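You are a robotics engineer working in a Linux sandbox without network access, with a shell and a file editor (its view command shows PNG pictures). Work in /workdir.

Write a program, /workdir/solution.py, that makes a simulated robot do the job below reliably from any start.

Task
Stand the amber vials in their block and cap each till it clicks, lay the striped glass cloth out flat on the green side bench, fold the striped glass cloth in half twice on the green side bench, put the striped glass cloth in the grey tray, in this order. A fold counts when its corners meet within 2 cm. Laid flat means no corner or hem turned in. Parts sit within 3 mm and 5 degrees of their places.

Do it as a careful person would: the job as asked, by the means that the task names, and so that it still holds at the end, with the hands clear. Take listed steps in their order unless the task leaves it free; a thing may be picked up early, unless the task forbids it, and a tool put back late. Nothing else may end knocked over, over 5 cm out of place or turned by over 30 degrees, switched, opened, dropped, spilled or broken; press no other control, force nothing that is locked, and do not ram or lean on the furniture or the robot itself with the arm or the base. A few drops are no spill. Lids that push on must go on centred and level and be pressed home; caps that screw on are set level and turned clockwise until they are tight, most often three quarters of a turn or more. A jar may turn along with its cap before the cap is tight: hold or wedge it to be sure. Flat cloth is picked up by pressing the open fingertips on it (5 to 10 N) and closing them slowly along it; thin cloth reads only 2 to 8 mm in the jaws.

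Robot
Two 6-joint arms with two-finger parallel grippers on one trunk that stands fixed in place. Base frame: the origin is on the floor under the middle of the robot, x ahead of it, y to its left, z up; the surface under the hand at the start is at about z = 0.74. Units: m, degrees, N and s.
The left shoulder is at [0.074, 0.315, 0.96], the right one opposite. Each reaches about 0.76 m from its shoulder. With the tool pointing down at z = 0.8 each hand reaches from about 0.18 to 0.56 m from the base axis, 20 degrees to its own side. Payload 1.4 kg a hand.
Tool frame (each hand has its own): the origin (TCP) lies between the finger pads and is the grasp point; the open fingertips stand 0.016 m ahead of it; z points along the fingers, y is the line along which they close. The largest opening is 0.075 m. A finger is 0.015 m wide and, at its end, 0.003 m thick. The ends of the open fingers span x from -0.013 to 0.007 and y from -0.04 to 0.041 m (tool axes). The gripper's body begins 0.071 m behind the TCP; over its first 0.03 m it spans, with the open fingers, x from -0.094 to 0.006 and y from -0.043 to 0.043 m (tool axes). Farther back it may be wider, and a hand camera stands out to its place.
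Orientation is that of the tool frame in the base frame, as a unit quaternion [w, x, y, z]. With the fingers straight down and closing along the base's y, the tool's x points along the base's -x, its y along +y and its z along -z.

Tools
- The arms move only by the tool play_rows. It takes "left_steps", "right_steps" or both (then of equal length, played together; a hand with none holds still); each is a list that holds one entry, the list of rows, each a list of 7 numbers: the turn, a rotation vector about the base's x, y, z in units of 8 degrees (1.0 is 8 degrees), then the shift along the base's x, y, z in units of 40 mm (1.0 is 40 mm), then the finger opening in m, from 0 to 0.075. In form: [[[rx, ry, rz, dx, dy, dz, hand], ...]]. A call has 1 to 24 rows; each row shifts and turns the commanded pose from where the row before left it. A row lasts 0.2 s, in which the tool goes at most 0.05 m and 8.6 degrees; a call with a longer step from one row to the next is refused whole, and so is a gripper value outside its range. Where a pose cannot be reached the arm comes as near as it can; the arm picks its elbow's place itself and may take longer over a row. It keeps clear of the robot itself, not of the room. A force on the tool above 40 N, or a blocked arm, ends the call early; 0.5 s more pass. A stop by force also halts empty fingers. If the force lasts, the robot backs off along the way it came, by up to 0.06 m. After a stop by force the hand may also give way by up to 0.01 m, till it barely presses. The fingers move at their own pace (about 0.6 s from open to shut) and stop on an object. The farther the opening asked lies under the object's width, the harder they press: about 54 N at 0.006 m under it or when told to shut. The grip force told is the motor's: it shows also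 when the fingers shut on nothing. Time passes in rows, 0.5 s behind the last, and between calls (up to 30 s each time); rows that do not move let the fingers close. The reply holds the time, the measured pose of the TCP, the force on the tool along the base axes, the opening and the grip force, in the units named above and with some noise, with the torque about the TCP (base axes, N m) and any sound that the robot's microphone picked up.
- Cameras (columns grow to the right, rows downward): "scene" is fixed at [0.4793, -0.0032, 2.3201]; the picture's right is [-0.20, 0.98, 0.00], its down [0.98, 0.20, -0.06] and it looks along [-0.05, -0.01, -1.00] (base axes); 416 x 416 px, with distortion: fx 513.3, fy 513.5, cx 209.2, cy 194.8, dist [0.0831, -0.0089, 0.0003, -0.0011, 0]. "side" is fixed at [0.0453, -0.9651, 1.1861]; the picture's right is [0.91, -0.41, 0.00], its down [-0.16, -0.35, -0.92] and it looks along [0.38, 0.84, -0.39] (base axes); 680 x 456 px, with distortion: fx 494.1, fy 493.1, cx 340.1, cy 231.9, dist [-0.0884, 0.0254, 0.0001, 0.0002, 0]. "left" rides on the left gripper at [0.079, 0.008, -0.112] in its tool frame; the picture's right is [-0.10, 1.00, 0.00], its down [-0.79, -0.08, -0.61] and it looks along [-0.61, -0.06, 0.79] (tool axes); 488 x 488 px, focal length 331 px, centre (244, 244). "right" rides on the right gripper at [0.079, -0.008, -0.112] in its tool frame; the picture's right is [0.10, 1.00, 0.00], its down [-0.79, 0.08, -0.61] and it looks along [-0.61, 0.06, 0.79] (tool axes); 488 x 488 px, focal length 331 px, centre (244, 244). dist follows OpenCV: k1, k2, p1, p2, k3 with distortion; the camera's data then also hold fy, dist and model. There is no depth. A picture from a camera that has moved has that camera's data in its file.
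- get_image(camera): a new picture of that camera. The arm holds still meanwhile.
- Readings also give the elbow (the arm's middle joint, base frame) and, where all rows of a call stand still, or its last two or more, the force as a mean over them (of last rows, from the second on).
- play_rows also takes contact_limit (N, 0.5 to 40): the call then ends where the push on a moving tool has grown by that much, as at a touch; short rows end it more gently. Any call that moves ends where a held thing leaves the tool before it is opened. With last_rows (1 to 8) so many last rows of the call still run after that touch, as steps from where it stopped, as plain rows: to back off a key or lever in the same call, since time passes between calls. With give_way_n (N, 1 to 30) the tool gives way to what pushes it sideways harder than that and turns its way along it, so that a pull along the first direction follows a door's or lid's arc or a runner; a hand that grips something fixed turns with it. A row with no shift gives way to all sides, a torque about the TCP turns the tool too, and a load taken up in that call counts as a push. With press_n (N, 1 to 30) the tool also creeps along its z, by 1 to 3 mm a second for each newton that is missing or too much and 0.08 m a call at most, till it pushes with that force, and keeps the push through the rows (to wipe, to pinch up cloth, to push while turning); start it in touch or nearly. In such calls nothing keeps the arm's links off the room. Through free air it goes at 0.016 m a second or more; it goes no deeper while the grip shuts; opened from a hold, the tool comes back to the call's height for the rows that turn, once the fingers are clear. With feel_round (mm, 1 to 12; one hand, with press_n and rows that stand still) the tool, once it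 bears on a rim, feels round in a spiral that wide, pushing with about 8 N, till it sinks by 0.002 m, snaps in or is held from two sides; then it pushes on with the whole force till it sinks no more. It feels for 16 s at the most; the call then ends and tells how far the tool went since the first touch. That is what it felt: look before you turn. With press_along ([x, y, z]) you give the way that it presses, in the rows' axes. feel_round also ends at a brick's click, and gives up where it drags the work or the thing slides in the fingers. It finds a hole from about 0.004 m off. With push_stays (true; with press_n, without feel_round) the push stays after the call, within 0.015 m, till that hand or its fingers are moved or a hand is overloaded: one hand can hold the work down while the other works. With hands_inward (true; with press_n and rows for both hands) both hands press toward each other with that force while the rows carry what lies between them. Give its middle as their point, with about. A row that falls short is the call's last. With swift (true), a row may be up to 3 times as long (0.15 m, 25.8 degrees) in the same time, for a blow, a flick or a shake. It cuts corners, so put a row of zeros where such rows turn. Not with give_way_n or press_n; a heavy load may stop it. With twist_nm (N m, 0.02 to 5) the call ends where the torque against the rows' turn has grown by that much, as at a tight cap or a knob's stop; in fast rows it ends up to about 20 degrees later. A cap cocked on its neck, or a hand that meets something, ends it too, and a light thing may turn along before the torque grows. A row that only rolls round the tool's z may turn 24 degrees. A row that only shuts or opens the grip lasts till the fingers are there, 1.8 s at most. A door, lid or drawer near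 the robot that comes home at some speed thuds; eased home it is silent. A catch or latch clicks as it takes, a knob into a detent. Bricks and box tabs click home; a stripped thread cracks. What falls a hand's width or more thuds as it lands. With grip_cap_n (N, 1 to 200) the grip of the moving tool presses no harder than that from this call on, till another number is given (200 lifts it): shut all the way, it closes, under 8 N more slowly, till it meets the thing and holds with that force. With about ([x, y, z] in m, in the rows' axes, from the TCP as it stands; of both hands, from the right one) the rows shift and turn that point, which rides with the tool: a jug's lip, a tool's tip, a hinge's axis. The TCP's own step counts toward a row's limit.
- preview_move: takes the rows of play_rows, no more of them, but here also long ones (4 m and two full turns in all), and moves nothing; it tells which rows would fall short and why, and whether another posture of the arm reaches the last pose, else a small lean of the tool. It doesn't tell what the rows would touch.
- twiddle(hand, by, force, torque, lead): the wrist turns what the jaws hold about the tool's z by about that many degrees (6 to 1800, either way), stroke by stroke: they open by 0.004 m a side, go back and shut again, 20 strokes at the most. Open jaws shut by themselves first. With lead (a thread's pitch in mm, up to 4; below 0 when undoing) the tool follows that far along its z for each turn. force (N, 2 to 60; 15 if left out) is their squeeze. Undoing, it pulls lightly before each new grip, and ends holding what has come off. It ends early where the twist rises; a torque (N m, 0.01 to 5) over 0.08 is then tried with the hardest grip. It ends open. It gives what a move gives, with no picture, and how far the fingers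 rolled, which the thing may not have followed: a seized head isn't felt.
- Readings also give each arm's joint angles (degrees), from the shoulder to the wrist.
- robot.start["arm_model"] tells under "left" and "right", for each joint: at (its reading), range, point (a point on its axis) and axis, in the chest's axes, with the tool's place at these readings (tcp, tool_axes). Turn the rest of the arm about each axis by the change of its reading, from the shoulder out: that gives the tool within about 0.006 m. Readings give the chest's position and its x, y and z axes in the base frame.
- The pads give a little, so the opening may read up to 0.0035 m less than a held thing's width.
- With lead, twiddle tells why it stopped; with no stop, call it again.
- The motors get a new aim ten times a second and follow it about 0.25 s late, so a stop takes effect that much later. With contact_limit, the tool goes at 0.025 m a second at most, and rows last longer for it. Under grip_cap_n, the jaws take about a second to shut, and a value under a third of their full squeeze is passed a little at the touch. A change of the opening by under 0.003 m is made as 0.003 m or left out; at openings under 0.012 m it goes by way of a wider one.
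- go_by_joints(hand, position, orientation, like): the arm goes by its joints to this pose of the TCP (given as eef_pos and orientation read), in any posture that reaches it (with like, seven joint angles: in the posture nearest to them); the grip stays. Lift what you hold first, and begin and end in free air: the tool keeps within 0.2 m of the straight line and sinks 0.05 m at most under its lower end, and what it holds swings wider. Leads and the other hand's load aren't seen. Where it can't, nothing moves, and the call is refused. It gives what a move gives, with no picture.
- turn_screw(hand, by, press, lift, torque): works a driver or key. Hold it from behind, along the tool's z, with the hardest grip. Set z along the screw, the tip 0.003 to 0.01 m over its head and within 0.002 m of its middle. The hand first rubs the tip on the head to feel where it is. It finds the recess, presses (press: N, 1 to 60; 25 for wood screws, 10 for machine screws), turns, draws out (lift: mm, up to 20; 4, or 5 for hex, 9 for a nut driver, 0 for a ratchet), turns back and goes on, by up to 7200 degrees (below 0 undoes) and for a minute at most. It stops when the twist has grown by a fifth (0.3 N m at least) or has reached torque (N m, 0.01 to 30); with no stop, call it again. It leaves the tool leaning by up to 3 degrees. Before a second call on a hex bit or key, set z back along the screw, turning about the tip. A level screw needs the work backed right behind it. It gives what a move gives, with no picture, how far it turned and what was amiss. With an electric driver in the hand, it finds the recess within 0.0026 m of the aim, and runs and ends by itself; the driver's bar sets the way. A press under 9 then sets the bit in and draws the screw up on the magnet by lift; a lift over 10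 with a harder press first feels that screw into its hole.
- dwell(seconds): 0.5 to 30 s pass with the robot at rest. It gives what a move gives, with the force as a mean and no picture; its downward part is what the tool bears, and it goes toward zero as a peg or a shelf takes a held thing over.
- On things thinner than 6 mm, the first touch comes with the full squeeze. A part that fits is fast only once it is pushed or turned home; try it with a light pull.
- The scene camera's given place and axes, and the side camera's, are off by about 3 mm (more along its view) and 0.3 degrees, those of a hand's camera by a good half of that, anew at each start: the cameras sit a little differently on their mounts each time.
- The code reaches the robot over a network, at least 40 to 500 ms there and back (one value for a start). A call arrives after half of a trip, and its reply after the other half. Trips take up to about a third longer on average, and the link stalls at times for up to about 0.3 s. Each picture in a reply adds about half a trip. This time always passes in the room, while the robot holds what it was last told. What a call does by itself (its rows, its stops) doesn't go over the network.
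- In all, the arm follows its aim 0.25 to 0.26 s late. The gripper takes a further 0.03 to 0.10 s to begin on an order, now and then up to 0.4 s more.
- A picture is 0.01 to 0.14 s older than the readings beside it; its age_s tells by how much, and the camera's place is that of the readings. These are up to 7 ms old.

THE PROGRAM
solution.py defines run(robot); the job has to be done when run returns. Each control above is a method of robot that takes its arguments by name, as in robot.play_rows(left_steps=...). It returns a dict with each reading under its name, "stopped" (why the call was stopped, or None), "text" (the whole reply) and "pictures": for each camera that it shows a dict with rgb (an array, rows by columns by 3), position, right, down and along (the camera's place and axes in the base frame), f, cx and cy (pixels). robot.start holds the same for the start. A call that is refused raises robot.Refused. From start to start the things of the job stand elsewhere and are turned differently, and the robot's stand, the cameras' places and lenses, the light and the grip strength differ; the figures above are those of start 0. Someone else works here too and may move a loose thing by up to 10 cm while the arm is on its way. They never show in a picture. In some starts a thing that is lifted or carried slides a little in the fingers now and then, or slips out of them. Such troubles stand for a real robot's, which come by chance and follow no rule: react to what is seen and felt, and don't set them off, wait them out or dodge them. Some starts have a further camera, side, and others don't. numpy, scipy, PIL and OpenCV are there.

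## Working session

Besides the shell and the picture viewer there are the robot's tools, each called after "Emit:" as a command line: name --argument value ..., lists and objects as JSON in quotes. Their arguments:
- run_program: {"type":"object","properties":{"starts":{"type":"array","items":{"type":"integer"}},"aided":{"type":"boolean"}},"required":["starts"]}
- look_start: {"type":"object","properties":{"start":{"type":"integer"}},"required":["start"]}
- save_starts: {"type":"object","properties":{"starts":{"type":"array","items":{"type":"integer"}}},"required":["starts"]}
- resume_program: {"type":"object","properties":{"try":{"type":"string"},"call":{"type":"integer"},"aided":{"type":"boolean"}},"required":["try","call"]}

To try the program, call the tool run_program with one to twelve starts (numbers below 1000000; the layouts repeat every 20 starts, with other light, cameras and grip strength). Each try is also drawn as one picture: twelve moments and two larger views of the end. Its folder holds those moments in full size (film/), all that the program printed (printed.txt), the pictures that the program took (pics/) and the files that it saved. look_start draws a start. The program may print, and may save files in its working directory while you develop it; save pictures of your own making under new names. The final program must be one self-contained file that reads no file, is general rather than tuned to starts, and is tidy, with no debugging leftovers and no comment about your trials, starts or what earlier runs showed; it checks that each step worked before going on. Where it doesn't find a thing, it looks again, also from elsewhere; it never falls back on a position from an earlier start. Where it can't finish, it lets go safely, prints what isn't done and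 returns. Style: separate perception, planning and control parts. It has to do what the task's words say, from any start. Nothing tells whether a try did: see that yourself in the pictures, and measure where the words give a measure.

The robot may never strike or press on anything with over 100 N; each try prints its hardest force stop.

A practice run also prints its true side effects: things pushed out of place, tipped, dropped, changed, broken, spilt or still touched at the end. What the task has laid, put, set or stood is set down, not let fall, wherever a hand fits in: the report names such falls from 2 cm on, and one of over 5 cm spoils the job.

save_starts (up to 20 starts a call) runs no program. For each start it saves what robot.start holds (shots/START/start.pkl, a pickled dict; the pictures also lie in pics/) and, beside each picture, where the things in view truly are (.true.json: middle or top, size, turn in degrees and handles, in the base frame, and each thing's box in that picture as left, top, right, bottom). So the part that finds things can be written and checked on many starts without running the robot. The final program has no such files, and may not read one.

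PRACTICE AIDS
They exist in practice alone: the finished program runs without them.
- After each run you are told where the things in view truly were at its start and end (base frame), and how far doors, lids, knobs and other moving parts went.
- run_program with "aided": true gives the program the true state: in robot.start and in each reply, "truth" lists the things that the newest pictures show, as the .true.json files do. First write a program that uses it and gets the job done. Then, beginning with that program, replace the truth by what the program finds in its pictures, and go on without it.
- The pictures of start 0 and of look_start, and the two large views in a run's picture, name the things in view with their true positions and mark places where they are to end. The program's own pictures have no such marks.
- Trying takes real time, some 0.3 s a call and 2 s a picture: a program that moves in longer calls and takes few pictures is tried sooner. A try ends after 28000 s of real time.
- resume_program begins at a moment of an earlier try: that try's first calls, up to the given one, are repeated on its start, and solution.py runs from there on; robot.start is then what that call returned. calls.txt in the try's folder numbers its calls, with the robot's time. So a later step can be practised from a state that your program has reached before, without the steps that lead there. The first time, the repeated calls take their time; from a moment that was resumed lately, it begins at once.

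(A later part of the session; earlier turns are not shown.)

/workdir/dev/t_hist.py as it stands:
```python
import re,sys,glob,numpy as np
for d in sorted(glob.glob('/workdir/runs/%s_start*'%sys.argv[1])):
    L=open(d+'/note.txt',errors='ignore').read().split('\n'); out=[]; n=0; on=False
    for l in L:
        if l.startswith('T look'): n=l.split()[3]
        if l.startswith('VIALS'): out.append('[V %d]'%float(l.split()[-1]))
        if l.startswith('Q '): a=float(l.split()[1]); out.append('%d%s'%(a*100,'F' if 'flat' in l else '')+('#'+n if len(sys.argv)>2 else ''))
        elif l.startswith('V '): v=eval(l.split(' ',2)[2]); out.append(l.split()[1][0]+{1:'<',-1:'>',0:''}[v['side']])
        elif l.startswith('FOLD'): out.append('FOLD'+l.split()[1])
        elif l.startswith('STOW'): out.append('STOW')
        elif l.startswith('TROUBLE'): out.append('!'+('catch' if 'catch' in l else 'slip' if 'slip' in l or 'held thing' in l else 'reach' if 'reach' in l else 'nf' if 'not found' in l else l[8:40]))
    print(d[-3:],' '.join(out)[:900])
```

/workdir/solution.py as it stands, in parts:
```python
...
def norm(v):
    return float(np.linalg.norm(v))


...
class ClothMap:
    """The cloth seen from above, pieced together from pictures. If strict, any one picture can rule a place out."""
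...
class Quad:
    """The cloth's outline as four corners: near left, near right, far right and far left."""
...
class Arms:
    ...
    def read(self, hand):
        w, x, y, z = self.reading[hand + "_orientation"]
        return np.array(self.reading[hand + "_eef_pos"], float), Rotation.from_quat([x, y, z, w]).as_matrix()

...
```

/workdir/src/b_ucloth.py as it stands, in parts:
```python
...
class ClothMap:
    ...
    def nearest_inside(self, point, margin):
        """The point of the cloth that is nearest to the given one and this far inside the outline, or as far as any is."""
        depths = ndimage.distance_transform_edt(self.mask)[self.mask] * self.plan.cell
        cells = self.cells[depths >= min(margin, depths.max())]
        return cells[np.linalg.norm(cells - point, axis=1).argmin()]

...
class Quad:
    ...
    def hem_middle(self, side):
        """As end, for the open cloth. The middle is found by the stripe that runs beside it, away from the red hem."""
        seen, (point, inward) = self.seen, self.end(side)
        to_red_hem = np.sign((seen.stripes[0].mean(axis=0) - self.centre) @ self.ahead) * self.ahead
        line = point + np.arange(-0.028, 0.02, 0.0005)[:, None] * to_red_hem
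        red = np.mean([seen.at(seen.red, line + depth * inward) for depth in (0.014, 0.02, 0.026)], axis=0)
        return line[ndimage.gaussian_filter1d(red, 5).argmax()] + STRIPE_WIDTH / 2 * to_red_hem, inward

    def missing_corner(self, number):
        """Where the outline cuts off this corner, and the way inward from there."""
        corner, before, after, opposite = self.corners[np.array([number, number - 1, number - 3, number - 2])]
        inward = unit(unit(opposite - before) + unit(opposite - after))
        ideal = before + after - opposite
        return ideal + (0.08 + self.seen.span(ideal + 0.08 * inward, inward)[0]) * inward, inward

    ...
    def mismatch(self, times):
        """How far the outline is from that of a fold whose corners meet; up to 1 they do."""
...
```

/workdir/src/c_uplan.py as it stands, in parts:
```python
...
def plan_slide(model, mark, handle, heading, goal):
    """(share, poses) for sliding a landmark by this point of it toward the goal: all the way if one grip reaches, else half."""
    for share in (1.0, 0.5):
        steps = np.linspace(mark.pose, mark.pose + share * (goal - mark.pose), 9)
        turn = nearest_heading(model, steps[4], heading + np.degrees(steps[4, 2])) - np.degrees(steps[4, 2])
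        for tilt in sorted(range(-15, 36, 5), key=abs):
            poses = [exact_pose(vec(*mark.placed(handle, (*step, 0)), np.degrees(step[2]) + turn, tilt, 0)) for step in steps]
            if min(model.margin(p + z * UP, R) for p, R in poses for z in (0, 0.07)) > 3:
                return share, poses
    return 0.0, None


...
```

```bash
cd /workdir; sed -i 's/sorted(range(-15, 36, 5), key=abs)/sorted(range(-15, 46, 5), key=abs)/' src/c_uplan.py; FOLDS=1 python3 dev/dry.py 13 | cut -c1-400
cat > dev/t_q2.py <<'E'
exec(open('/workdir/dev/rp.py').read())
out=[]
for f in sorted(glob.glob('/workdir/dev/cache/%s*'%sys.argv[1])):
    st,C=pickle.load(open(f,'rb')); m=ClothMap.__new__(ClothMap); m.__dict__.update(st); q=Quad(m); C=C*1e3
    pairs=((0,1),(3,2))+(((0,3),(1,2),(0,2),(1,3)) if sys.argv[1]!='FOLD1' else ())
    e=max(norm(C[i]-C[j]) for i,j in pairs); t=1+(sys.argv[1]!='FOLD1'); q.hem_middle(1); q.missing_corner(2); m.nearest_inside(q.centre,.02)
    out.append((int(e),round(float(q.mismatch(t)),2)))
print(sorted(out))
E
python3 dev/t_q2.py FOLD1; python3 dev/t_q2.py FOLD2; bash dev/mk.sh e27; python3 -m pyflakes solution.py 2>/dev/null | head
```

```text
13 edge 0.29 mid 0.02  room 39s g352 t258 l42 | f1 34s g216 t264 l41 | f2 34s g215 t243 l53 | stow 50s g214 t259 l53 | room2 20s g362 t278 l24 | back 31s g463 t379 l41 
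[(6, 0.49), (8, 0.75), (10, 0.74), (10, 0.92), (12, 0.69), (17, 0.87), (18, 0.86), (18, 6.87), (22, 0.97), (23, 0.95), (23, 2.25), (29, 1.79), (30, 1.65), (31, 0.81), (33, 1.07), (38, 6.95), (40, 4.05), (47, 10.12), (54, 2.08), (57, 10.37), (68, 8.31), (75, 2.26), (77, 2.44), (98, 2.6), (328, 32.44)]
[(17, 0.93), (26, 0.91), (28, 2.71), (32, 0.82), (39, 2.57), (42, 1.62), (49, 1.81), (50, 7.0), (52, 2.76), (56, 12.31), (59, 1.21), (60, 6.62), (62, 5.19), (65, 1.6), (66, 3.18), (68, 2.04), (70, 4.13), (77, 2.19), (109, 5.06), (113, 2.35), (132, 3.75), (192, 7.94), (242, 6.13)]
```

Emit:
run_program --starts '[300,301,303,305,306,307,308,310,312,313,316,319]' --aided true

```text
start 300: the program ran to its end; ended at 1679 s after 1002 calls; force stops 0; side effects: none; picture: runs/027_start300/film.png
truly, at the start (base frame, m): amber vial middle [0.515, 0.42, 0.766], turned 52.0 degrees; amber vial middle [0.289, 0.198, 0.766], turned 8.0 degrees; amber vial middle [0.665, 0.475, 0.766], turned -99.0 degrees; amber vial middle [0.597, 0.507, 0.766], turned 42.0 degrees; white snap cap middle [0.367, 0.4, 0.746], turned 42.0 degrees; white snap cap middle [0.497, 0.167, 0.746], turned -69.0 degrees; white snap cap middle [0.316, 0.267, 0.746], turned 51.0 degrees; white snap cap middle [0.392, 0.197, 0.746], turned -103.0 degrees; striped glass cloth middle [0.489, -0.044, 0.763], its own corners [[0.587, -0.025, 0.741], [0.57, -0.131, 0.741], [0.483, -0.042, 0.785], [0.416, 0.075, 0.742]], 23% lying open; green side bench top [0.542, 0.01, 0.74], turned -90.0 degrees; grey tray top [0.472, -0.409, 0.744], turned -94.0 degrees; long vial block middle [0.442, 0.38, 0.751], turned -90.0 degrees
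truly, at the end (base frame, m): amber vial middle [0.449, 0.359, 0.772], turned 47.0 degrees; amber vial middle [0.45, 0.318, 0.772], turned 33.0 degrees; amber vial middle [0.449, 0.443, 0.772], turned -95.0 degrees; amber vial middle [0.449, 0.401, 0.772], turned 63.0 degrees; white snap cap middle [0.449, 0.359, 0.795], turned 24.0 degrees; white snap cap middle [0.449, 0.443, 0.795], turned -51.0 degrees; white snap cap middle [0.45, 0.318, 0.795], turned 60.0 degrees; white snap cap middle [0.449, 0.401, 0.795], turned -94.0 degrees; striped glass cloth middle [0.459, -0.003, 0.745], its own corners [[0.617, -0.125, 0.741], [0.335, -0.209, 0.741], [0.321, 0.227, 0.741], [0.541, 0.141, 0.741]], 78% lying open; green side bench top [0.542, 0.01, 0.74], turned -90.0 degrees; grey tray top [0.472, -0.413, 0.744], turned -94.0 degrees; long vial block middle [0.449, 0.38, 0.751], turned -89.0 degrees; grey tray middle [0.472, -0.413, 0.755], turned -94.0 degrees

start 301: the program ran to its end; ended at 719 s after 502 calls; force stops 0; side effects: none; picture: runs/027_start301/film.png
truly, at the start (base frame, m): amber vial middle [0.39, 0.589, 0.766], turned -47.0 degrees; amber vial middle [0.596, 0.54, 0.766], turned -127.0 degrees; amber vial middle [0.554, 0.588, 0.766], turned 1.0 degrees; amber vial middle [0.515, 0.471, 0.766], turned -142.0 degrees; white snap cap middle [0.446, 0.196, 0.746], turned 1.0 degrees; white snap cap middle [0.294, 0.512, 0.746], turned -32.0 degrees; white snap cap middle [0.317, 0.378, 0.746], turned 79.0 degrees; white snap cap middle [0.262, 0.36, 0.746], turned 68.0 degrees; striped glass cloth middle [0.484, 0.062, 0.76], its own corners [[0.588, 0.021, 0.741], [0.509, -0.054, 0.762], [0.453, 0.102,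 0.785], [0.49, 0.187, 0.741]], 23% lying open; green side bench top [0.542, 0.01, 0.74], turned -90.0 degrees; grey tray top [0.496, -0.39, 0.744], turned -80.0 degrees; long vial block middle [0.442, 0.38, 0.751], turned -90.0 degrees
truly, at the end (base frame, m): amber vial middle [0.524, 0.423, 0.772], turned -177.0 degrees; amber vial middle [0.65, 0.424, 0.772], turned 140.0 degrees; amber vial middle [0.609, 0.425, 0.772], turned -79.0 degrees; amber vial middle [0.566, 0.424, 0.772], turned 108.0 degrees; white snap cap middle [0.65, 0.424, 0.795], turned 176.0 degrees; white snap cap middle [0.609, 0.425, 0.795], turned -176.0 degrees; white snap cap middle [0.566, 0.424, 0.795], turned -28.0 degrees; white snap cap middle [0.524, 0.423, 0.795], turned -39.0 degrees; striped glass cloth middle [0.379, 0.099, 0.743], its own corners [[0.449, -0.138, 0.741], [0.451, -0.14, 0.752], [0.458, 0.335, 0.75], [0.452, 0.336, 0.741]], 51% lying open; green side bench top [0.542, 0.01, 0.74], turned -90.0 degrees; grey tray top [0.447, -0.447, 0.744], turned -89.0 degrees; long vial block middle [0.587, 0.424, 0.751], turned -179.0 degrees
ote('UNDONE',C.undone)
    ~~~~~~~~~^^^^^^^^^^^^^^^^
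  File "solution.py", line 2429, in attempt
    step(*arguments)
    ~~~~^^^^^^^^^^^^
  File "solution.py", line 2460, in work_through
    self.undone[1] *= quad.mismatch(1) > 1.5
TypeError: can't multiply sequence by non-int of type 'numpy.bool'

start 303: the program ran to its end; ended at 572 s after 422 calls; force stops 0; side effects: none; picture: runs/027_start303/film.png
truly, at the start (base frame, m): amber vial middle [0.589, 0.37, 0.766], turned -1.0 degrees; amber vial middle [0.299, 0.215, 0.766], turned -170.0 degrees; amber vial middle [0.594, 0.02, 0.766], turned -37.0 degrees; amber vial middle [0.457, 0.054, 0.766], turned -140.0 degrees; white snap cap middle [0.333, 0.09, 0.746], turned -95.0 degrees; white snap cap middle [0.347, 0.157, 0.746], turned 167.0 degrees; white snap cap middle [0.52, 0.288, 0.746], turned -81.0 degrees; white snap cap middle [0.371, 0.25, 0.746], turned 100.0 degrees; striped glass cloth middle [0.508, -0.197, 0.761], its own corners [[0.609, -0.224, 0.741], [0.53, -0.302, 0.758], [0.479, -0.16, 0.791], [0.506, -0.051, 0.746]], 24% lying open; grey tray top [0.476, -0.535, 0.744], turned -71.0 degrees; long vial block middle [0.442, 0.18, 0.751], turned -90.0 degrees; grey tray middle [0.476, -0.535, 0.755], turned -71.0 degrees
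truly, at the end (base frame, m): amber vial middle [0.567, 0.421, 0.772], turned 121.0 degrees; amber vial middle [0.651, 0.42, 0.772], turned -60.0 degrees; amber vial middle [0.526, 0.422, 0.772], turned 119.0 degrees; amber vial middle [0.61, 0.42, 0.772], turned 22.0 degrees; white snap cap middle [0.567, 0.421, 0.795], turned 23.0 degrees; white snap cap middle [0.61, 0.42, 0.795], turned -78.0 degrees; white snap cap middle [0.526, 0.422, 0.795], turned 10.0 degrees; white snap cap middle [0.651, 0.42, 0.795], turned -162.0 degrees; striped glass cloth middle [0.38, 0.102, 0.743], its own corners [[0.449, 0.341, 0.741], [0.454, 0.336, 0.742], [0.454, -0.14, 0.746], [0.45, -0.133, 0.741]], 50% lying open; green side bench top [0.542, -0.19, 0.74], turned -90.0 degrees; grey tray top [0.442, -0.456, 0.744], turned -89.0 degrees; long vial block middle [0.589, 0.421, 0.751], turned -1.0 degrees
ote('UNDONE',C.undone)
    ~~~~~~~~~^^^^^^^^^^^^^^^^
  File "solution.py", line 2429, in attempt
    step(*arguments)
    ~~~~^^^^^^^^^^^^
  File "solution.py", line 2460, in work_through
    self.undone[1] *= quad.mismatch(1) > 1.5
TypeError: can't multiply sequence by non-int of type 'numpy.bool'

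start 305: the program ran to its end; ended at 1653 s after 870 calls; force stops 1, the hardest at 40 N; side effects: none; picture: runs/027_start305/film.png
truly, at the start (base frame, m): amber vial middle [0.258, 0.205, 0.766], turned -9.0 degrees; amber vial middle [0.273, 0.491, 0.766], turned -31.0 degrees; amber vial middle [0.413, 0.296, 0.766], turned -133.0 degrees; amber vial middle [0.57, 0.171, 0.766], turned 60.0 degrees; white snap cap middle [0.489, 0.101, 0.746], turned 49.0 degrees; white snap cap middle [0.411, 0.352, 0.746], turned 86.0 degrees; white snap cap middle [0.316, 0.122, 0.746], turned 114.0 degrees; white snap cap middle [0.25, 0.27, 0.746], turned -152.0 degrees; striped glass cloth middle [0.382, -0.09, 0.762], its own corners [[0.491, -0.076, 0.741], [0.468, -0.182, 0.741], [0.373, -0.079, 0.777], [0.285, 0.022, 0.741]], 28% lying open; green side bench top [0.442, -0.09, 0.74], turned -90.0 degrees; grey tray top [0.391, -0.409, 0.744], turned -105.0 degrees; long vial block middle [0.342, 0.28, 0.751], turned -90.0 degrees; grey tray middle [0.391, -0.409, 0.755], turned -105.0 degrees
truly, at the end (base frame, m): amber vial middle [0.347, 0.217, 0.772], turned 14.0 degrees; amber vial middle [0.346, 0.259, 0.772], turned -34.0 degrees; amber vial middle [0.347, 0.301, 0.772], turned -94.0 degrees; amber vial middle [0.346, 0.342, 0.772], turned 65.0 degrees; white snap cap middle [0.346, 0.342, 0.795], turned 114.0 degrees; white snap cap middle [0.347, 0.301, 0.795], turned 76.0 degrees; white snap cap middle [0.346, 0.259, 0.795], turned 149.0 degrees; white snap cap middle [0.347, 0.217, 0.795], turned -76.0 degrees; striped glass cloth middle [0.434, 0.01, 0.746], its own corners [[0.564, -0.148, 0.741], [0.644,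 0.127, 0.741], [0.398, 0.207, 0.754], [0.339, -0.086, 0.741]], 65% lying open; green side bench top [0.442, -0.09, 0.74], turned -90.0 degrees; grey tray top [0.396, -0.412, 0.744], turned -104.0 degrees; grey tray middle [0.396, -0.412, 0.755], turned -104.0 degrees; long vial block middle [0.347, 0.28, 0.751], turned -90.0 degrees

start 306: the program ran to its end; ended at 1832 s after 1137 calls; force stops 0; side effects: none; picture: runs/027_start306/film.png
truly, at the start (base frame, m): amber vial middle [0.404, 0.37, 0.766], turned 63.0 degrees; amber vial middle [0.602, 0.161, 0.766], turned -163.0 degrees; amber vial middle [0.351, 0.264, 0.766], turned -37.0 degrees; amber vial middle [0.685, 0.243, 0.766], turned 32.0 degrees; white snap cap middle [0.484, 0.112, 0.746], turned 130.0 degrees; white snap cap middle [0.652, 0.122, 0.746], turned -30.0 degrees; white snap cap middle [0.602, 0.332, 0.746], turned 6.0 degrees; white snap cap middle [0.401, 0.43, 0.746], turned -67.0 degrees; striped glass cloth middle [0.552, -0.146, 0.759], its own corners [[0.655, -0.107, 0.741], [0.653, -0.216, 0.741], [0.506, -0.116, 0.757], [0.436, -0.028, 0.742]], 26% lying open; green side bench top [0.592, -0.09, 0.74], turned -90.0 degrees; grey tray top [0.511, -0.412, 0.744], turned -64.0 degrees; long vial block middle [0.492, 0.28, 0.751], turned -90.0 degrees; grey tray middle [0.511, -0.412, 0.755], turned -64.0 degrees
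truly, at the end (base frame, m): amber vial middle [0.492, 0.216, 0.772], turned 53.0 degrees; amber vial middle [0.491, 0.299, 0.772], turned -108.0 degrees; amber vial middle [0.492, 0.258, 0.772], turned 8.0 degrees; amber vial middle [0.491, 0.342, 0.772], turned 68.0 degrees; white snap cap middle [0.492, 0.258, 0.795], turned 155.0 degrees; white snap cap middle [0.491, 0.342, 0.795], turned 28.0 degrees; white snap cap middle [0.491, 0.299, 0.795], turned -6.0 degrees; white snap cap middle [0.492, 0.216, 0.795], turned -86.0 degrees; striped glass cloth middle [0.566, -0.091, 0.758], its own corners [[0.553, 0.13, 0.741], [0.572, -0.051, 0.748], [0.517, -0.229, 0.752], [0.519, -0.115, 0.758]], 22% lying open; green side bench top [0.592, -0.09, 0.74], turned -90.0 degrees; grey tray top [0.507, -0.412, 0.744], turned -65.0 degrees; grey tray middle [0.507, -0.412, 0.755], turned -65.0 degrees; long vial block middle [0.492, 0.279, 0.751], turned -89.0 degrees

start 307: the program ran to its end; ended at 1667 s after 929 calls; force stops 0; side effects: none; picture: runs/027_start307/film.png
truly, at the start (base frame, m): amber vial middle [0.541, 0.066, 0.766], turned -22.0 degrees; amber vial middle [0.47, 0.073, 0.766], turned -141.0 degrees; amber vial middle [0.579, 0.162, 0.766], turned -103.0 degrees; amber vial middle [0.532, 0.317, 0.766], turned 67.0 degrees; white snap cap middle [0.303, 0.295, 0.746], turned -77.0 degrees; white snap cap middle [0.304, 0.354, 0.746], turned 104.0 degrees; white snap cap middle [0.507, 0.418, 0.746], turned -124.0 degrees; white snap cap middle [0.314, 0.163, 0.746], turned -4.0 degrees; striped glass cloth middle [0.376, -0.227, 0.762], its own corners [[0.482, -0.216, 0.741], [0.461, -0.315, 0.747],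 [0.358, -0.245, 0.778], [0.328, -0.105, 0.741]], 24% lying open; green side bench top [0.492, -0.14, 0.74], turned -90.0 degrees; grey tray top [0.432, -0.514, 0.744], turned -74.0 degrees; long vial block middle [0.392, 0.23, 0.751], turned -90.0 degrees; grey tray middle [0.432, -0.514, 0.755], turned -74.0 degrees
truly, at the end (base frame, m): amber vial middle [0.385, 0.247, 0.772], turned -5.0 degrees; amber vial middle [0.386, 0.164, 0.772], turned -110.0 degrees; amber vial middle [0.384, 0.289, 0.772], turned -101.0 degrees; amber vial middle [0.385, 0.205, 0.772], turned 136.0 degrees; white snap cap middle [0.386, 0.164, 0.795], turned -75.0 degrees; white snap cap middle [0.385, 0.205, 0.795], turned 92.0 degrees; white snap cap middle [0.384, 0.289, 0.795], turned -139.0 degrees; white snap cap middle [0.385, 0.247, 0.795], turned 65.0 degrees; striped glass cloth middle [0.467, -0.024, 0.752], its own corners [[0.326, 0.198, 0.746], [0.368, 0.047, 0.746], [0.544, -0.262, 0.741], [0.426, -0.045, 0.759]], 29% lying open; green side bench top [0.492, -0.14, 0.74], turned -90.0 degrees; grey tray top [0.433, -0.51, 0.744], turned -74.0 degrees; grey tray middle [0.433, -0.51, 0.755], turned -74.0 degrees; long vial block middle [0.385, 0.226, 0.751], turned -89.0 degrees

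start 308: the program ran to its end; ended at 1795 s after 1010 calls; force stops 0; side effects: none; picture: runs/027_start308/film.png
truly, at the start (base frame, m): amber vial middle [0.352, 0.773, 0.766], turned 168.0 degrees; amber vial middle [0.424, 0.754, 0.766], turned 126.0 degrees; amber vial middle [0.639, 0.532, 0.766], turned -143.0 degrees; amber vial middle [0.301, 0.307, 0.766], turned -81.0 degrees; white snap cap middle [0.403, 0.313, 0.746], turned -37.0 degrees; white snap cap middle [0.514, 0.544, 0.746], turned 130.0 degrees; white snap cap middle [0.313, 0.543, 0.746], turned 125.0 degrees; white snap cap middle [0.49, 0.682, 0.746], turned 89.0 degrees; striped glass cloth middle [0.458, 0.165, 0.761], its own corners [[0.574, 0.171, 0.741], [0.547, 0.069, 0.747], [0.44, 0.181, 0.794], [0.399, 0.3, 0.741]], 26% lying open; green side bench top [0.492, 0.16, 0.74], turned -90.0 degrees; grey tray top [0.455, -0.147, 0.744], turned -90.0 degrees; long vial block middle [0.392, 0.53, 0.751], turned -90.0 degrees; grey tray middle [0.455, -0.147, 0.755], turned -90.0 degrees
truly, at the end (base frame, m): amber vial middle [0.391, 0.504, 0.772], turned 135.0 degrees; amber vial middle [0.394, 0.547, 0.772], turned 102.0 degrees; amber vial middle [0.397, 0.589, 0.772], turned -139.0 degrees; amber vial middle [0.386, 0.464, 0.772], turned -83.0 degrees; white snap cap middle [0.386, 0.464, 0.795], turned -84.0 degrees; white snap cap middle [0.394, 0.547, 0.795], turned 87.0 degrees; white snap cap middle [0.391, 0.504, 0.795], turned 26.0 degrees; white snap cap middle [0.397, 0.589, 0.795], turned 34.0 degrees; striped glass cloth middle [0.375, 0.104, 0.749], its own corners [[0.235, -0.06, 0.749], [0.513, 0.006, 0.753], [0.357, 0.285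, 0.752], [0.534, 0.157, 0.753]], 41% lying open; green side bench top [0.492, 0.16, 0.74], turned -90.0 degrees; grey tray top [0.459, -0.153, 0.744], turned -90.0 degrees; long vial block middle [0.392, 0.526, 0.751], turned -95.0 degrees

start 310: the program ran to its end; ended at 1819 s after 1058 calls; force stops 0; side effects: none; picture: runs/027_start310/film.png
truly, at the start (base frame, m): amber vial middle [0.547, 0.601, 0.766], turned 95.0 degrees; amber vial middle [0.438, 0.768, 0.766], turned -45.0 degrees; amber vial middle [0.282, 0.803, 0.766], turned 100.0 degrees; amber vial middle [0.566, 0.736, 0.766], turned -168.0 degrees; white snap cap middle [0.317, 0.576, 0.746], turned -165.0 degrees; white snap cap middle [0.291, 0.678, 0.746], turned -72.0 degrees; white snap cap middle [0.506, 0.534, 0.746], turned -97.0 degrees; white snap cap middle [0.394, 0.395, 0.746], turned -45.0 degrees; striped glass cloth middle [0.405, 0.214, 0.762], its own corners [[0.516, 0.213, 0.741], [0.479, 0.123, 0.741], [0.381, 0.224, 0.754], [0.354, 0.362, 0.743]], 25% lying open; green side bench top [0.492, 0.26, 0.74], turned -90.0 degrees; grey tray top [0.52, -0.15, 0.744], turned -116.0 degrees; grey tray middle [0.52, -0.15, 0.755], turned -116.0 degrees; long vial block middle [0.392, 0.63, 0.751], turned -90.0 degrees
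truly, at the end (base frame, m): amber vial middle [0.391, 0.61, 0.772], turned 104.0 degrees; amber vial middle [0.391, 0.652, 0.772], turned -106.0 degrees; amber vial middle [0.39, 0.568, 0.772], turned 35.0 degrees; amber vial middle [0.393, 0.694, 0.772], turned 92.0 degrees; white snap cap middle [0.391, 0.61, 0.795], turned 97.0 degrees; white snap cap middle [0.391, 0.652, 0.795], turned -132.0 degrees; white snap cap middle [0.393, 0.694, 0.795], turned -125.0 degrees; white snap cap middle [0.39, 0.568, 0.795], turned -62.0 degrees; striped glass cloth middle [0.476, 0.096, 0.749], its own corners [[0.385, -0.054, 0.741], [0.609, -0.016, 0.747], [0.587, 0.177, 0.747], [0.321, 0.264, 0.741]], 59% lying open; green side bench top [0.492, 0.26, 0.74], turned -90.0 degrees; grey tray top [0.518, -0.155, 0.744], turned -115.0 degrees; long vial block middle [0.391, 0.63, 0.751], turned -91.0 degrees; blue box middle [0.142, -0.785, 0.767], turned -90.0 degrees

start 312: the program ran to its end; ended at 1767 s after 1066 calls; force stops 0; side effects: none; picture: runs/027_start312/film.png
truly, at the start (base frame, m): amber vial middle [0.562, 0.374, 0.766], turned 141.0 degrees; amber vial middle [0.47, 0.171, 0.766], turned -125.0 degrees; amber vial middle [0.309, 0.223, 0.766], turned -84.0 degrees; amber vial middle [0.293, 0.307, 0.766], turned -162.0 degrees; white snap cap middle [0.688, 0.231, 0.746], turned -58.0 degrees; white snap cap middle [0.242, 0.369, 0.746], turned -106.0 degrees; white snap cap middle [0.322, 0.433, 0.746], turned -73.0 degrees; white snap cap middle [0.498, 0.063, 0.746], turned -158.0 degrees; striped glass cloth middle [0.445, -0.11, 0.76], its own corners [[0.547, -0.074, 0.741], [0.54, -0.182, 0.741], [0.395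, -0.083, 0.779], [0.31, 0.013, 0.745]], 26% lying open; green side bench top [0.492, -0.04, 0.74], turned -90.0 degrees; grey tray top [0.493, -0.378, 0.744], turned -93.0 degrees; long vial block middle [0.392, 0.33, 0.751], turned -90.0 degrees
truly, at the end (base frame, m): amber vial middle [0.65, 0.429, 0.772], turned 85.0 degrees; amber vial middle [0.609, 0.427, 0.772], turned -156.0 degrees; amber vial middle [0.566, 0.427, 0.772], turned -115.0 degrees; amber vial middle [0.525, 0.427, 0.772], turned 107.0 degrees; white snap cap middle [0.65, 0.429, 0.795], turned -140.0 degrees; white snap cap middle [0.525, 0.427, 0.795], turned 144.0 degrees; white snap cap middle [0.566, 0.427, 0.795], turned 150.0 degrees; white snap cap middle [0.609, 0.427, 0.795], turned 141.0 degrees; striped glass cloth middle [0.456, 0.02, 0.745], its own corners [[0.267, -0.041, 0.756], [0.538, -0.052, 0.741], [0.636, 0.221, 0.749], [0.326, 0.202, 0.741]], 70% lying open; green side bench top [0.492, -0.04, 0.74], turned -90.0 degrees; grey tray top [0.442, -0.451, 0.744], turned -90.0 degrees; long vial block middle [0.588, 0.428, 0.751], turned -179.0 degrees
 stations if station], 0.22)
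    ~~~~~~~~~~~~^^^^^^^^^^^^^^^^^^^^^^^^^^^^^^^^^^^^^^^^^^^^^^^^^^^^
  File "solution.py", line 1620, in through
    raise Trouble("the hands were stopped: " + stopped)
<run_path>.Trouble: the hands were stopped: right hand out of reach, approached as far as the arm can

start 313: the program ran to its end; ended at 1879 s after 1116 calls; force stops 0; side effects: none; picture: runs/027_start313/film.png
truly, at the start (base frame, m): amber vial middle [0.349, -0.102, 0.766], turned 133.0 degrees; amber vial middle [0.43, 0.275, 0.766], turned -140.0 degrees; amber vial middle [0.646, 0.044, 0.766], turned 18.0 degrees; amber vial middle [0.555, 0.194, 0.766], turned 116.0 degrees; white snap cap middle [0.699, 0.242, 0.746], turned 57.0 degrees; white snap cap middle [0.351, -0.012, 0.746], turned 128.0 degrees; white snap cap middle [0.337, 0.348, 0.746], turned -16.0 degrees; white snap cap middle [0.367, 0.141, 0.746], turned -171.0 degrees; striped glass cloth middle [0.476, -0.306, 0.76], its own corners [[0.587, -0.305, 0.741], [0.534, -0.406, 0.741], [0.44, -0.28, 0.787], [0.419, -0.162, 0.746]], 25% lying open; green side bench top [0.592, -0.24, 0.74], turned -90.0 degrees; grey tray top [0.621, -0.606, 0.744], turned -111.0 degrees; long vial block middle [0.492, 0.13, 0.751], turned -90.0 degrees
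truly, at the end (base frame, m): amber vial middle [0.5, 0.112, 0.772], turned -180.0 degrees; amber vial middle [0.5, 0.071, 0.772], turned -126.0 degrees; amber vial middle [0.497, 0.196, 0.772], turned 50.0 degrees; amber vial middle [0.498, 0.155, 0.772], turned 131.0 degrees; white snap cap middle [0.497, 0.196, 0.795], turned 75.0 degrees; white snap cap middle [0.498, 0.155, 0.795], turned 176.0 degrees; white snap cap middle [0.5, 0.071, 0.795], turned -24.0 degrees; white snap cap middle [0.5, 0.112, 0.795], turned -141.0 degrees; striped glass cloth middle [0.449, 0.001, 0.75], its own corners [[0.493, 0.047, 0.741], [0.359, 0.203, 0.749], [0.313, -0.212, 0.742], [0.645, -0.172, 0.742]], 65% lying open; green side bench top [0.592, -0.24, 0.74], turned -90.0 degrees; grey tray top [0.623, -0.603, 0.744], turned -110.0 degrees

start 316: the program ran to its end; ended at 1740 s after 1013 calls; force stops 0; side effects: none; picture: runs/027_start316/film.png
truly, at the start (base frame, m): amber vial middle [0.381, 0.581, 0.766], turned 13.0 degrees; amber vial middle [0.554, 0.512, 0.766], turned 167.0 degrees; amber vial middle [0.365, 0.385, 0.766], turned 48.0 degrees; amber vial middle [0.319, 0.278, 0.766], turned 15.0 degrees; white snap cap middle [0.306, 0.455, 0.746], turned 66.0 degrees; white snap cap middle [0.335, 0.53, 0.746], turned -110.0 degrees; white snap cap middle [0.601, 0.393, 0.746], turned 14.0 degrees; white snap cap middle [0.386, 0.285, 0.746], turned 176.0 degrees; striped glass cloth middle [0.521, 0.083, 0.763], its own corners [[0.627, 0.048, 0.741], [0.546, -0.036, 0.741], [0.489, 0.108, 0.79], [0.51, 0.217, 0.743]], 24% lying open; green side bench top [0.542, 0.11, 0.74], turned -90.0 degrees; grey tray top [0.527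, -0.203, 0.744], turned -96.0 degrees; long vial block middle [0.442, 0.48, 0.751], turned -90.0 degrees; grey tray middle [0.527, -0.203, 0.755], turned -96.0 degrees
truly, at the end (base frame, m): amber vial middle [0.453, 0.499, 0.772], turned 15.0 degrees; amber vial middle [0.453, 0.542, 0.772], turned 132.0 degrees; amber vial middle [0.453, 0.457, 0.772], turned 72.0 degrees; amber vial middle [0.452, 0.415, 0.772], turned 17.0 degrees; white snap cap middle [0.452, 0.415, 0.795], turned 33.0 degrees; white snap cap middle [0.453, 0.499, 0.795], turned -151.0 degrees; white snap cap middle [0.453, 0.542, 0.795], turned 4.0 degrees; white snap cap middle [0.453, 0.457, 0.795], turned 178.0 degrees; striped glass cloth middle [0.444, -0.012, 0.752], its own corners [[0.698, -0.057, 0.741], [0.502, 0.002, 0.741], [0.299, 0.121, 0.741], [0.398, 0.052, 0.752]], 27% lying open; green side bench top [0.542, 0.11, 0.74], turned -90.0 degrees; grey tray top [0.526, -0.21, 0.744], turned -96.0 degrees; long vial block middle [0.453, 0.478, 0.751], turned -90.0 degrees

start 319: the program ran to its end; ended at 1732 s after 1031 calls; force stops 0; side effects: none; picture: runs/027_start319/film.png
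truly, at the start (base frame, m): amber vial middle [0.632, 0.423, 0.766], turned 143.0 degrees; amber vial middle [0.579, 0.15, 0.766], turned 159.0 degrees; amber vial middle [0.501, 0.142, 0.766], turned 86.0 degrees; amber vial middle [0.463, 0.19, 0.766], turned 121.0 degrees; white snap cap middle [0.339, 0.314, 0.746], turned 53.0 degrees; white snap cap middle [0.631, 0.298, 0.746], turned -12.0 degrees; white snap cap middle [0.351, 0.622, 0.746], turned 97.0 degrees; white snap cap middle [0.541, 0.504, 0.746], turned -93.0 degrees; striped glass cloth middle [0.44, 0.0, 0.762], its own corners [[0.555, 0.022, 0.741], [0.534, -0.083, 0.741], [0.411, -0.009, 0.793], [0.326, 0.11, 0.741]], 27% lying open; green side bench top [0.542, 0.01, 0.74], turned -90.0 degrees; grey tray top [0.558, -0.405, 0.744], turned -81.0 degrees; long vial block middle [0.442, 0.38, 0.751], turned -90.0 degrees
truly, at the end (base frame, m): amber vial middle [0.445, 0.446, 0.772], turned 173.0 degrees; amber vial middle [0.444, 0.403, 0.772], turned 165.0 degrees; amber vial middle [0.443, 0.361, 0.772], turned 145.0 degrees; amber vial middle [0.443, 0.32, 0.772], turned 146.0 degrees; white snap cap middle [0.443, 0.32, 0.795], turned 50.0 degrees; white snap cap middle [0.445, 0.446, 0.795], turned 28.0 degrees; white snap cap middle [0.443, 0.361, 0.795], turned 39.0 degrees; white snap cap middle [0.444, 0.403, 0.795], turned -116.0 degrees; striped glass cloth middle [0.375, 0.028, 0.743], its own corners [[0.289, -0.26, 0.758], [0.503, -0.033, 0.757], [0.359, 0.303, 0.744], [0.539, 0.085, 0.751]], 59% lying open; green side bench top [0.542, 0.01, 0.74], turned -90.0 degrees; grey tray top [0.553, -0.408, 0.744], turned -82.0 degrees; long vial block middle [0.444, 0.383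, 0.751], turned -91.0 degrees; grey tray middle [0.553, -0.408, 0.755], turned -82.0 degrees
```

```bash
cd /workdir; sed -i "s/        elif l.startswith('STOW'): out.append('STOW')/        elif l.startswith('STOW'): out.append('STOW')\n        elif l.startswith('TWEAK'): out.append('TW')\n        elif l.startswith('CYCLE'): out.append('[C%s]'%l.split()[1])/" dev/t_hist.py; python3 dev/t_hist.py 027; echo; python3 dev/t_hist.py 026 | cut -c1-420
```

```text
300 [V 357] [C0.08] 23 h 28 p 60 e> 56 p 61 e> 80 e< 94 e> !catch 93 e< 74 e< !reach 33 p 28 p !reach !reach 25 p !reach !reach 21 p !reach !reach 25 p !reach 30 p 20 h 24 h 25 h 31 p 35 e> 39 p 33 p 28 h 28 p 33 p 63 e> 79
301 [V 330] [C0.055] 23 h 28 p 36 p 39 e> 64 e> 74 e< 98F FOLD1 50
303 [V 307] [C0.055] 25 h 34 p 52 e> 69 e< 98F FOLD1 49
305 [V 341] [C0.055] 28 h 28 p 38 e> 96 e< 96 e< !slip 39 e< 54 p 53 p 52 e> 77 e< 84 e> 67 e< 68 e< 72 e< 64 p 48 p 43 h 26 p 47 p 46 h 39 p 50 e> 64
306 !the vial did not go in 0.0238 [V 492] [C0.08] 27 h 34 p !catch 37 p 26 p 34 e> 62 e< 60 p !slip 59 p 56 p 48 h 35 e< 50 e> 75 e< 72 e> 77 e< 80 p 56 e> 69 e> 83 e< !slip 85 e< 87 e> 87 e< 86 p 55 p 51 h 28 p 50 p 48 h 24
307 [V 326] [C0.055] 23 h 18 h 18 h !slip 17 h 19 h 28 p 38 p 48 h 28 p 38 p 31 h 30 p 59 e> 90 e< 82 e< 79 e< 78 e< 75 p 48 p 46 h 26 p 49 p 42 e> !reach 47 h 30
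308 [V 443] [C0.08] 26 h 32 p 46 e> 48 p 41 e> 73 e< 67 e< 60 p 30 p 28 h 27 p 28 p 33 h 28 p 43 p 37 h 26 p 40 e> 69 e> 83 e< 80 e< 71 e> 74 e< 82 p 49
310 !the cap is not where it was 0.07 [V 515] [C0.08] 25 h 37 e< 35 p 31 p !reach !in let_go the hands were stopped 41 e> 65 e< 72 e< !catch !reach 72 e< 73 e> 59 p 55 e> 67 e< 87 e< 85 e< 81 e< 79 p 56 p 46 h 27 p 43 p !catch 43 p 53 h 47 p !reach 47 p !reach 47 p 49 e> 55 e> 84
312 !the vial did not go in 0.0234 !the cap has moved 0.0745 [V 490] [C0.08] 27 h 28 p 52 e> 72 e< 79 e< 53 e> 57 e< 73 e> 68 p 46 p 61 e> !catch 61 e> 91 e> 83 e< !the hands were stopped: stopped  !reach 81 p 50 e> 82 e< 79 e< !reach 75 p 50 e> 92 e> 85 e< 79 e> 87 p 50 e> 72 e< !the hands were stopped: stopped  !reach !reach !reach !reach
313 !the vial did not go in 0.0234 !the cap has moved 0.0749 [V 540] [C0.055] 24 h 40 p 53 e> 82 e< 88 e< 79 e> 73 e< 79 e< 78 p 56 e> 73 e< 74 e< 68 e< !reach 30 h 36 p !slip 28 h 35 p 53 e> 80 e< 82 e> 80 e< 85 p 56 e> 81 e< 87 e> 90 e< 87
316 [V 389] [C0.08] 24 h 28 p 38 p 45 e> 72 e< !slip 41 p 46 p 50 e> 80 e< 85 e> 74 e< !slip !reach 73 e< !catch 72 p 49 e> 54 e> 53 e> 54 e> 60 p 61 e> 67 p 52 p 34 h 23 p 32 p 30 h 31
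319 !the cap has moved 0.0746 !the cap has moved 0.0748 [V 424] [C0.055] 26 h 32 p 56 p 56 e> 56 e< 57 e> 56 p 40 e> 69 e> 83 e< 84 e< 85 e> 68 e< 88 e> 88 p 54 e> 67 e> 69 e> 56 p 56 p 57 e> 74 e> 66 e< 69 e< 64 p 57

208 26 h 53 e< 65 e> !catch 64 e> 98 e< 99 !spread  FOLD1 50 36 42 45 35 41 45 35 40 46 FOLD2 26 24 24 !slip 24 STOW 26 !nf
216 25 h 45 p 56 e> 98 e< 100F FOLD1 50 33 40 46 41 46 39 45 48 FOLD2 26 25 23 20 STOW !slip 20 STOW 17 !nf
218 26 h 30 p 55 e> 88 e< !slip 35 p 45 p 43 h 28 p 49 p 47 h 37 p 44 p 43 h 35 p 46 e> 91 e< !slip 90 !spread  FOLD1 50 39 44 48 37 43 48 39 45 49 FOLD2 25 27 26 27 STOW 15
230 25 h 48 e> 74 e< !catch 73 e> 71 e< 97F FOLD1 51 FOLD2 21 18 20 20 STOW 24 24 h 24 h !reach
238 27 h 32 p 65 e> 90 e< !slip 91 e< 96 e< 95 !spread  FOLD1 51 FOLD2 27 26 26 25 STOW 14 14 h 27 h 27 p 47 p 56 e> 89 !spread  FOLD1 52 38 44 48 36 41 45
248 26 h !catch 27 h 28 p 56 e> !slip 37 p !reach 37 p !reach 40 p !catch 41 p !catch 38 p !reach 38 p !reach 41 p !slip 40 p 53 e> 91 e> 98 e> 96 !spread  FOLD1 52 41 48 49 37 44 49 36 41 46 FOLD2 21 !slip 21 !catch 22 !catch 21 STOW !catch 22 STOW 25 !nf
250 25 h 33 p 53 e> 95 e< 98F FOLD1 !catch 98F FOLD1 49 37 42 46 39 44 47 41 46 48 FOLD2 25 22 25
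258 27 h 31 p 56 p 56 e> 97F FOLD1 50 38 44 48 35 41 46 37 42 47 FOLD2 26 24 !slip 24 !slip 24 STOW !slip 24 STOW 15
268 26 h 51 e> 73 e< 95 e> 96 e> 95 !spread  FOLD1 52 39 45 49 42 47 37 44 48 FOLD2 28 28 h 25 h 21 p !reach
270 25 h 42 p !catch 42 p !catch 31 p 57 p 53 e> 95 e< 97F FOLD1 51 36 43 48 35 40 46 35 42 46 FOLD2 28 24 18 16 STOW 25
276 25 h 36 p 56 e> 86 e< 97 e> 95 e< 97 !spread  FOLD1 50 34 42 47 39 46 49 36 42 47 FOLD2 25 25 25 25 STOW 16
278 27 h 33 p !catch 34 p 40 e> 86 e< 98F FOLD1 49 35 41 47 38 44 48 37 43 46 FOLD2 27 !slip 27 22 21 STOW 20
```

```bash
cd /workdir; cat dev/sheet.py; python3 dev/t_hist.py 027 1 | egrep "^(313|305|307)" | cut -c1-500; python3 dev/sheet.py 027 4 0.55 313:1:13
```

```text
# sheet.py RUN cols scale start[:first[:last]] ... -> dev/m0.png of the mosaics
import sys,glob,cv2,numpy as np
run,cols,k=sys.argv[1],int(sys.argv[2]),float(sys.argv[3]); ims=[]
for a in sys.argv[4:]:
    p=a.split(':'); fs=sorted(glob.glob('/workdir/runs/%s_start%s/m0*.jpg'%(run,p[0]))+glob.glob('/workdir/runs/%s_start%s/m1*.jpg'%(run,p[0])))
    fs=fs[int(p[1]) if len(p)>1 else 0:int(p[2]) if len(p)>2 else None]
    ims+=[cv2.resize(cv2.imread(f),None,fx=k,fy=k,interpolation=cv2.INTER_AREA) for f in fs]
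h,w=ims[0].shape[:2]; ims=[cv2.resize(i,(w,h)) for i in ims]+[np.zeros((h,w,3),np.uint8)]*(-len(ims)%cols)
cv2.imwrite('/workdir/dev/m0.png',np.vstack([np.hstack(ims[i:i+cols]) for i in range(0,len(ims),cols)]))
305 [V 341] [C0.055] 28#261 h 28#284 p 38#310 e> 96#338 e< 96#364 e< !slip 39#392 e< 54#418 p 53#445 p 52#471 e> 77#502 e< 84#528 e> 67#556 e< 68#582 e< 72#608 e< 64#635 p 48#660 p 43#683 h 26#706 p 47#733 p 46#763 h 39#788 p 50#815 e> 64#843
307 [V 326] [C0.055] 23#269 h 18#292 h 18#317 h !slip 17#338 h 19#366 h 28#390 p 38#417 p 48#443 h 28#471 p 38#500 p 31#525 h 30#549 p 59#574 e> 90#601 e< 82#632 e< 79#659 e< 78#687 e< 75#715 p 48#743 p 46#769 h 26#796 p 49#828 p 42#854 e> !reach 47#875 h 30#900
313 !the vial did not go in 0.0234 !the cap has moved 0.0749 [V 540] [C0.055] 24#387 h 40#415 p 53#442 e> 82#469 e< 88#496 e< 79#522 e> 73#551 e< 79#579 e< 78#607 p 56#632 e> 73#665 e< 74#693 e< 68#720 e< !reach 30#741 h 36#766 p !slip 28#789 h 35#812 p 53#843 e> 80#868 e< 82#895 e> 80#923 e< 85#951 p 56#976 e> 81#1006 e< 87#1032 e> 90#1060 e< 87#1088
```

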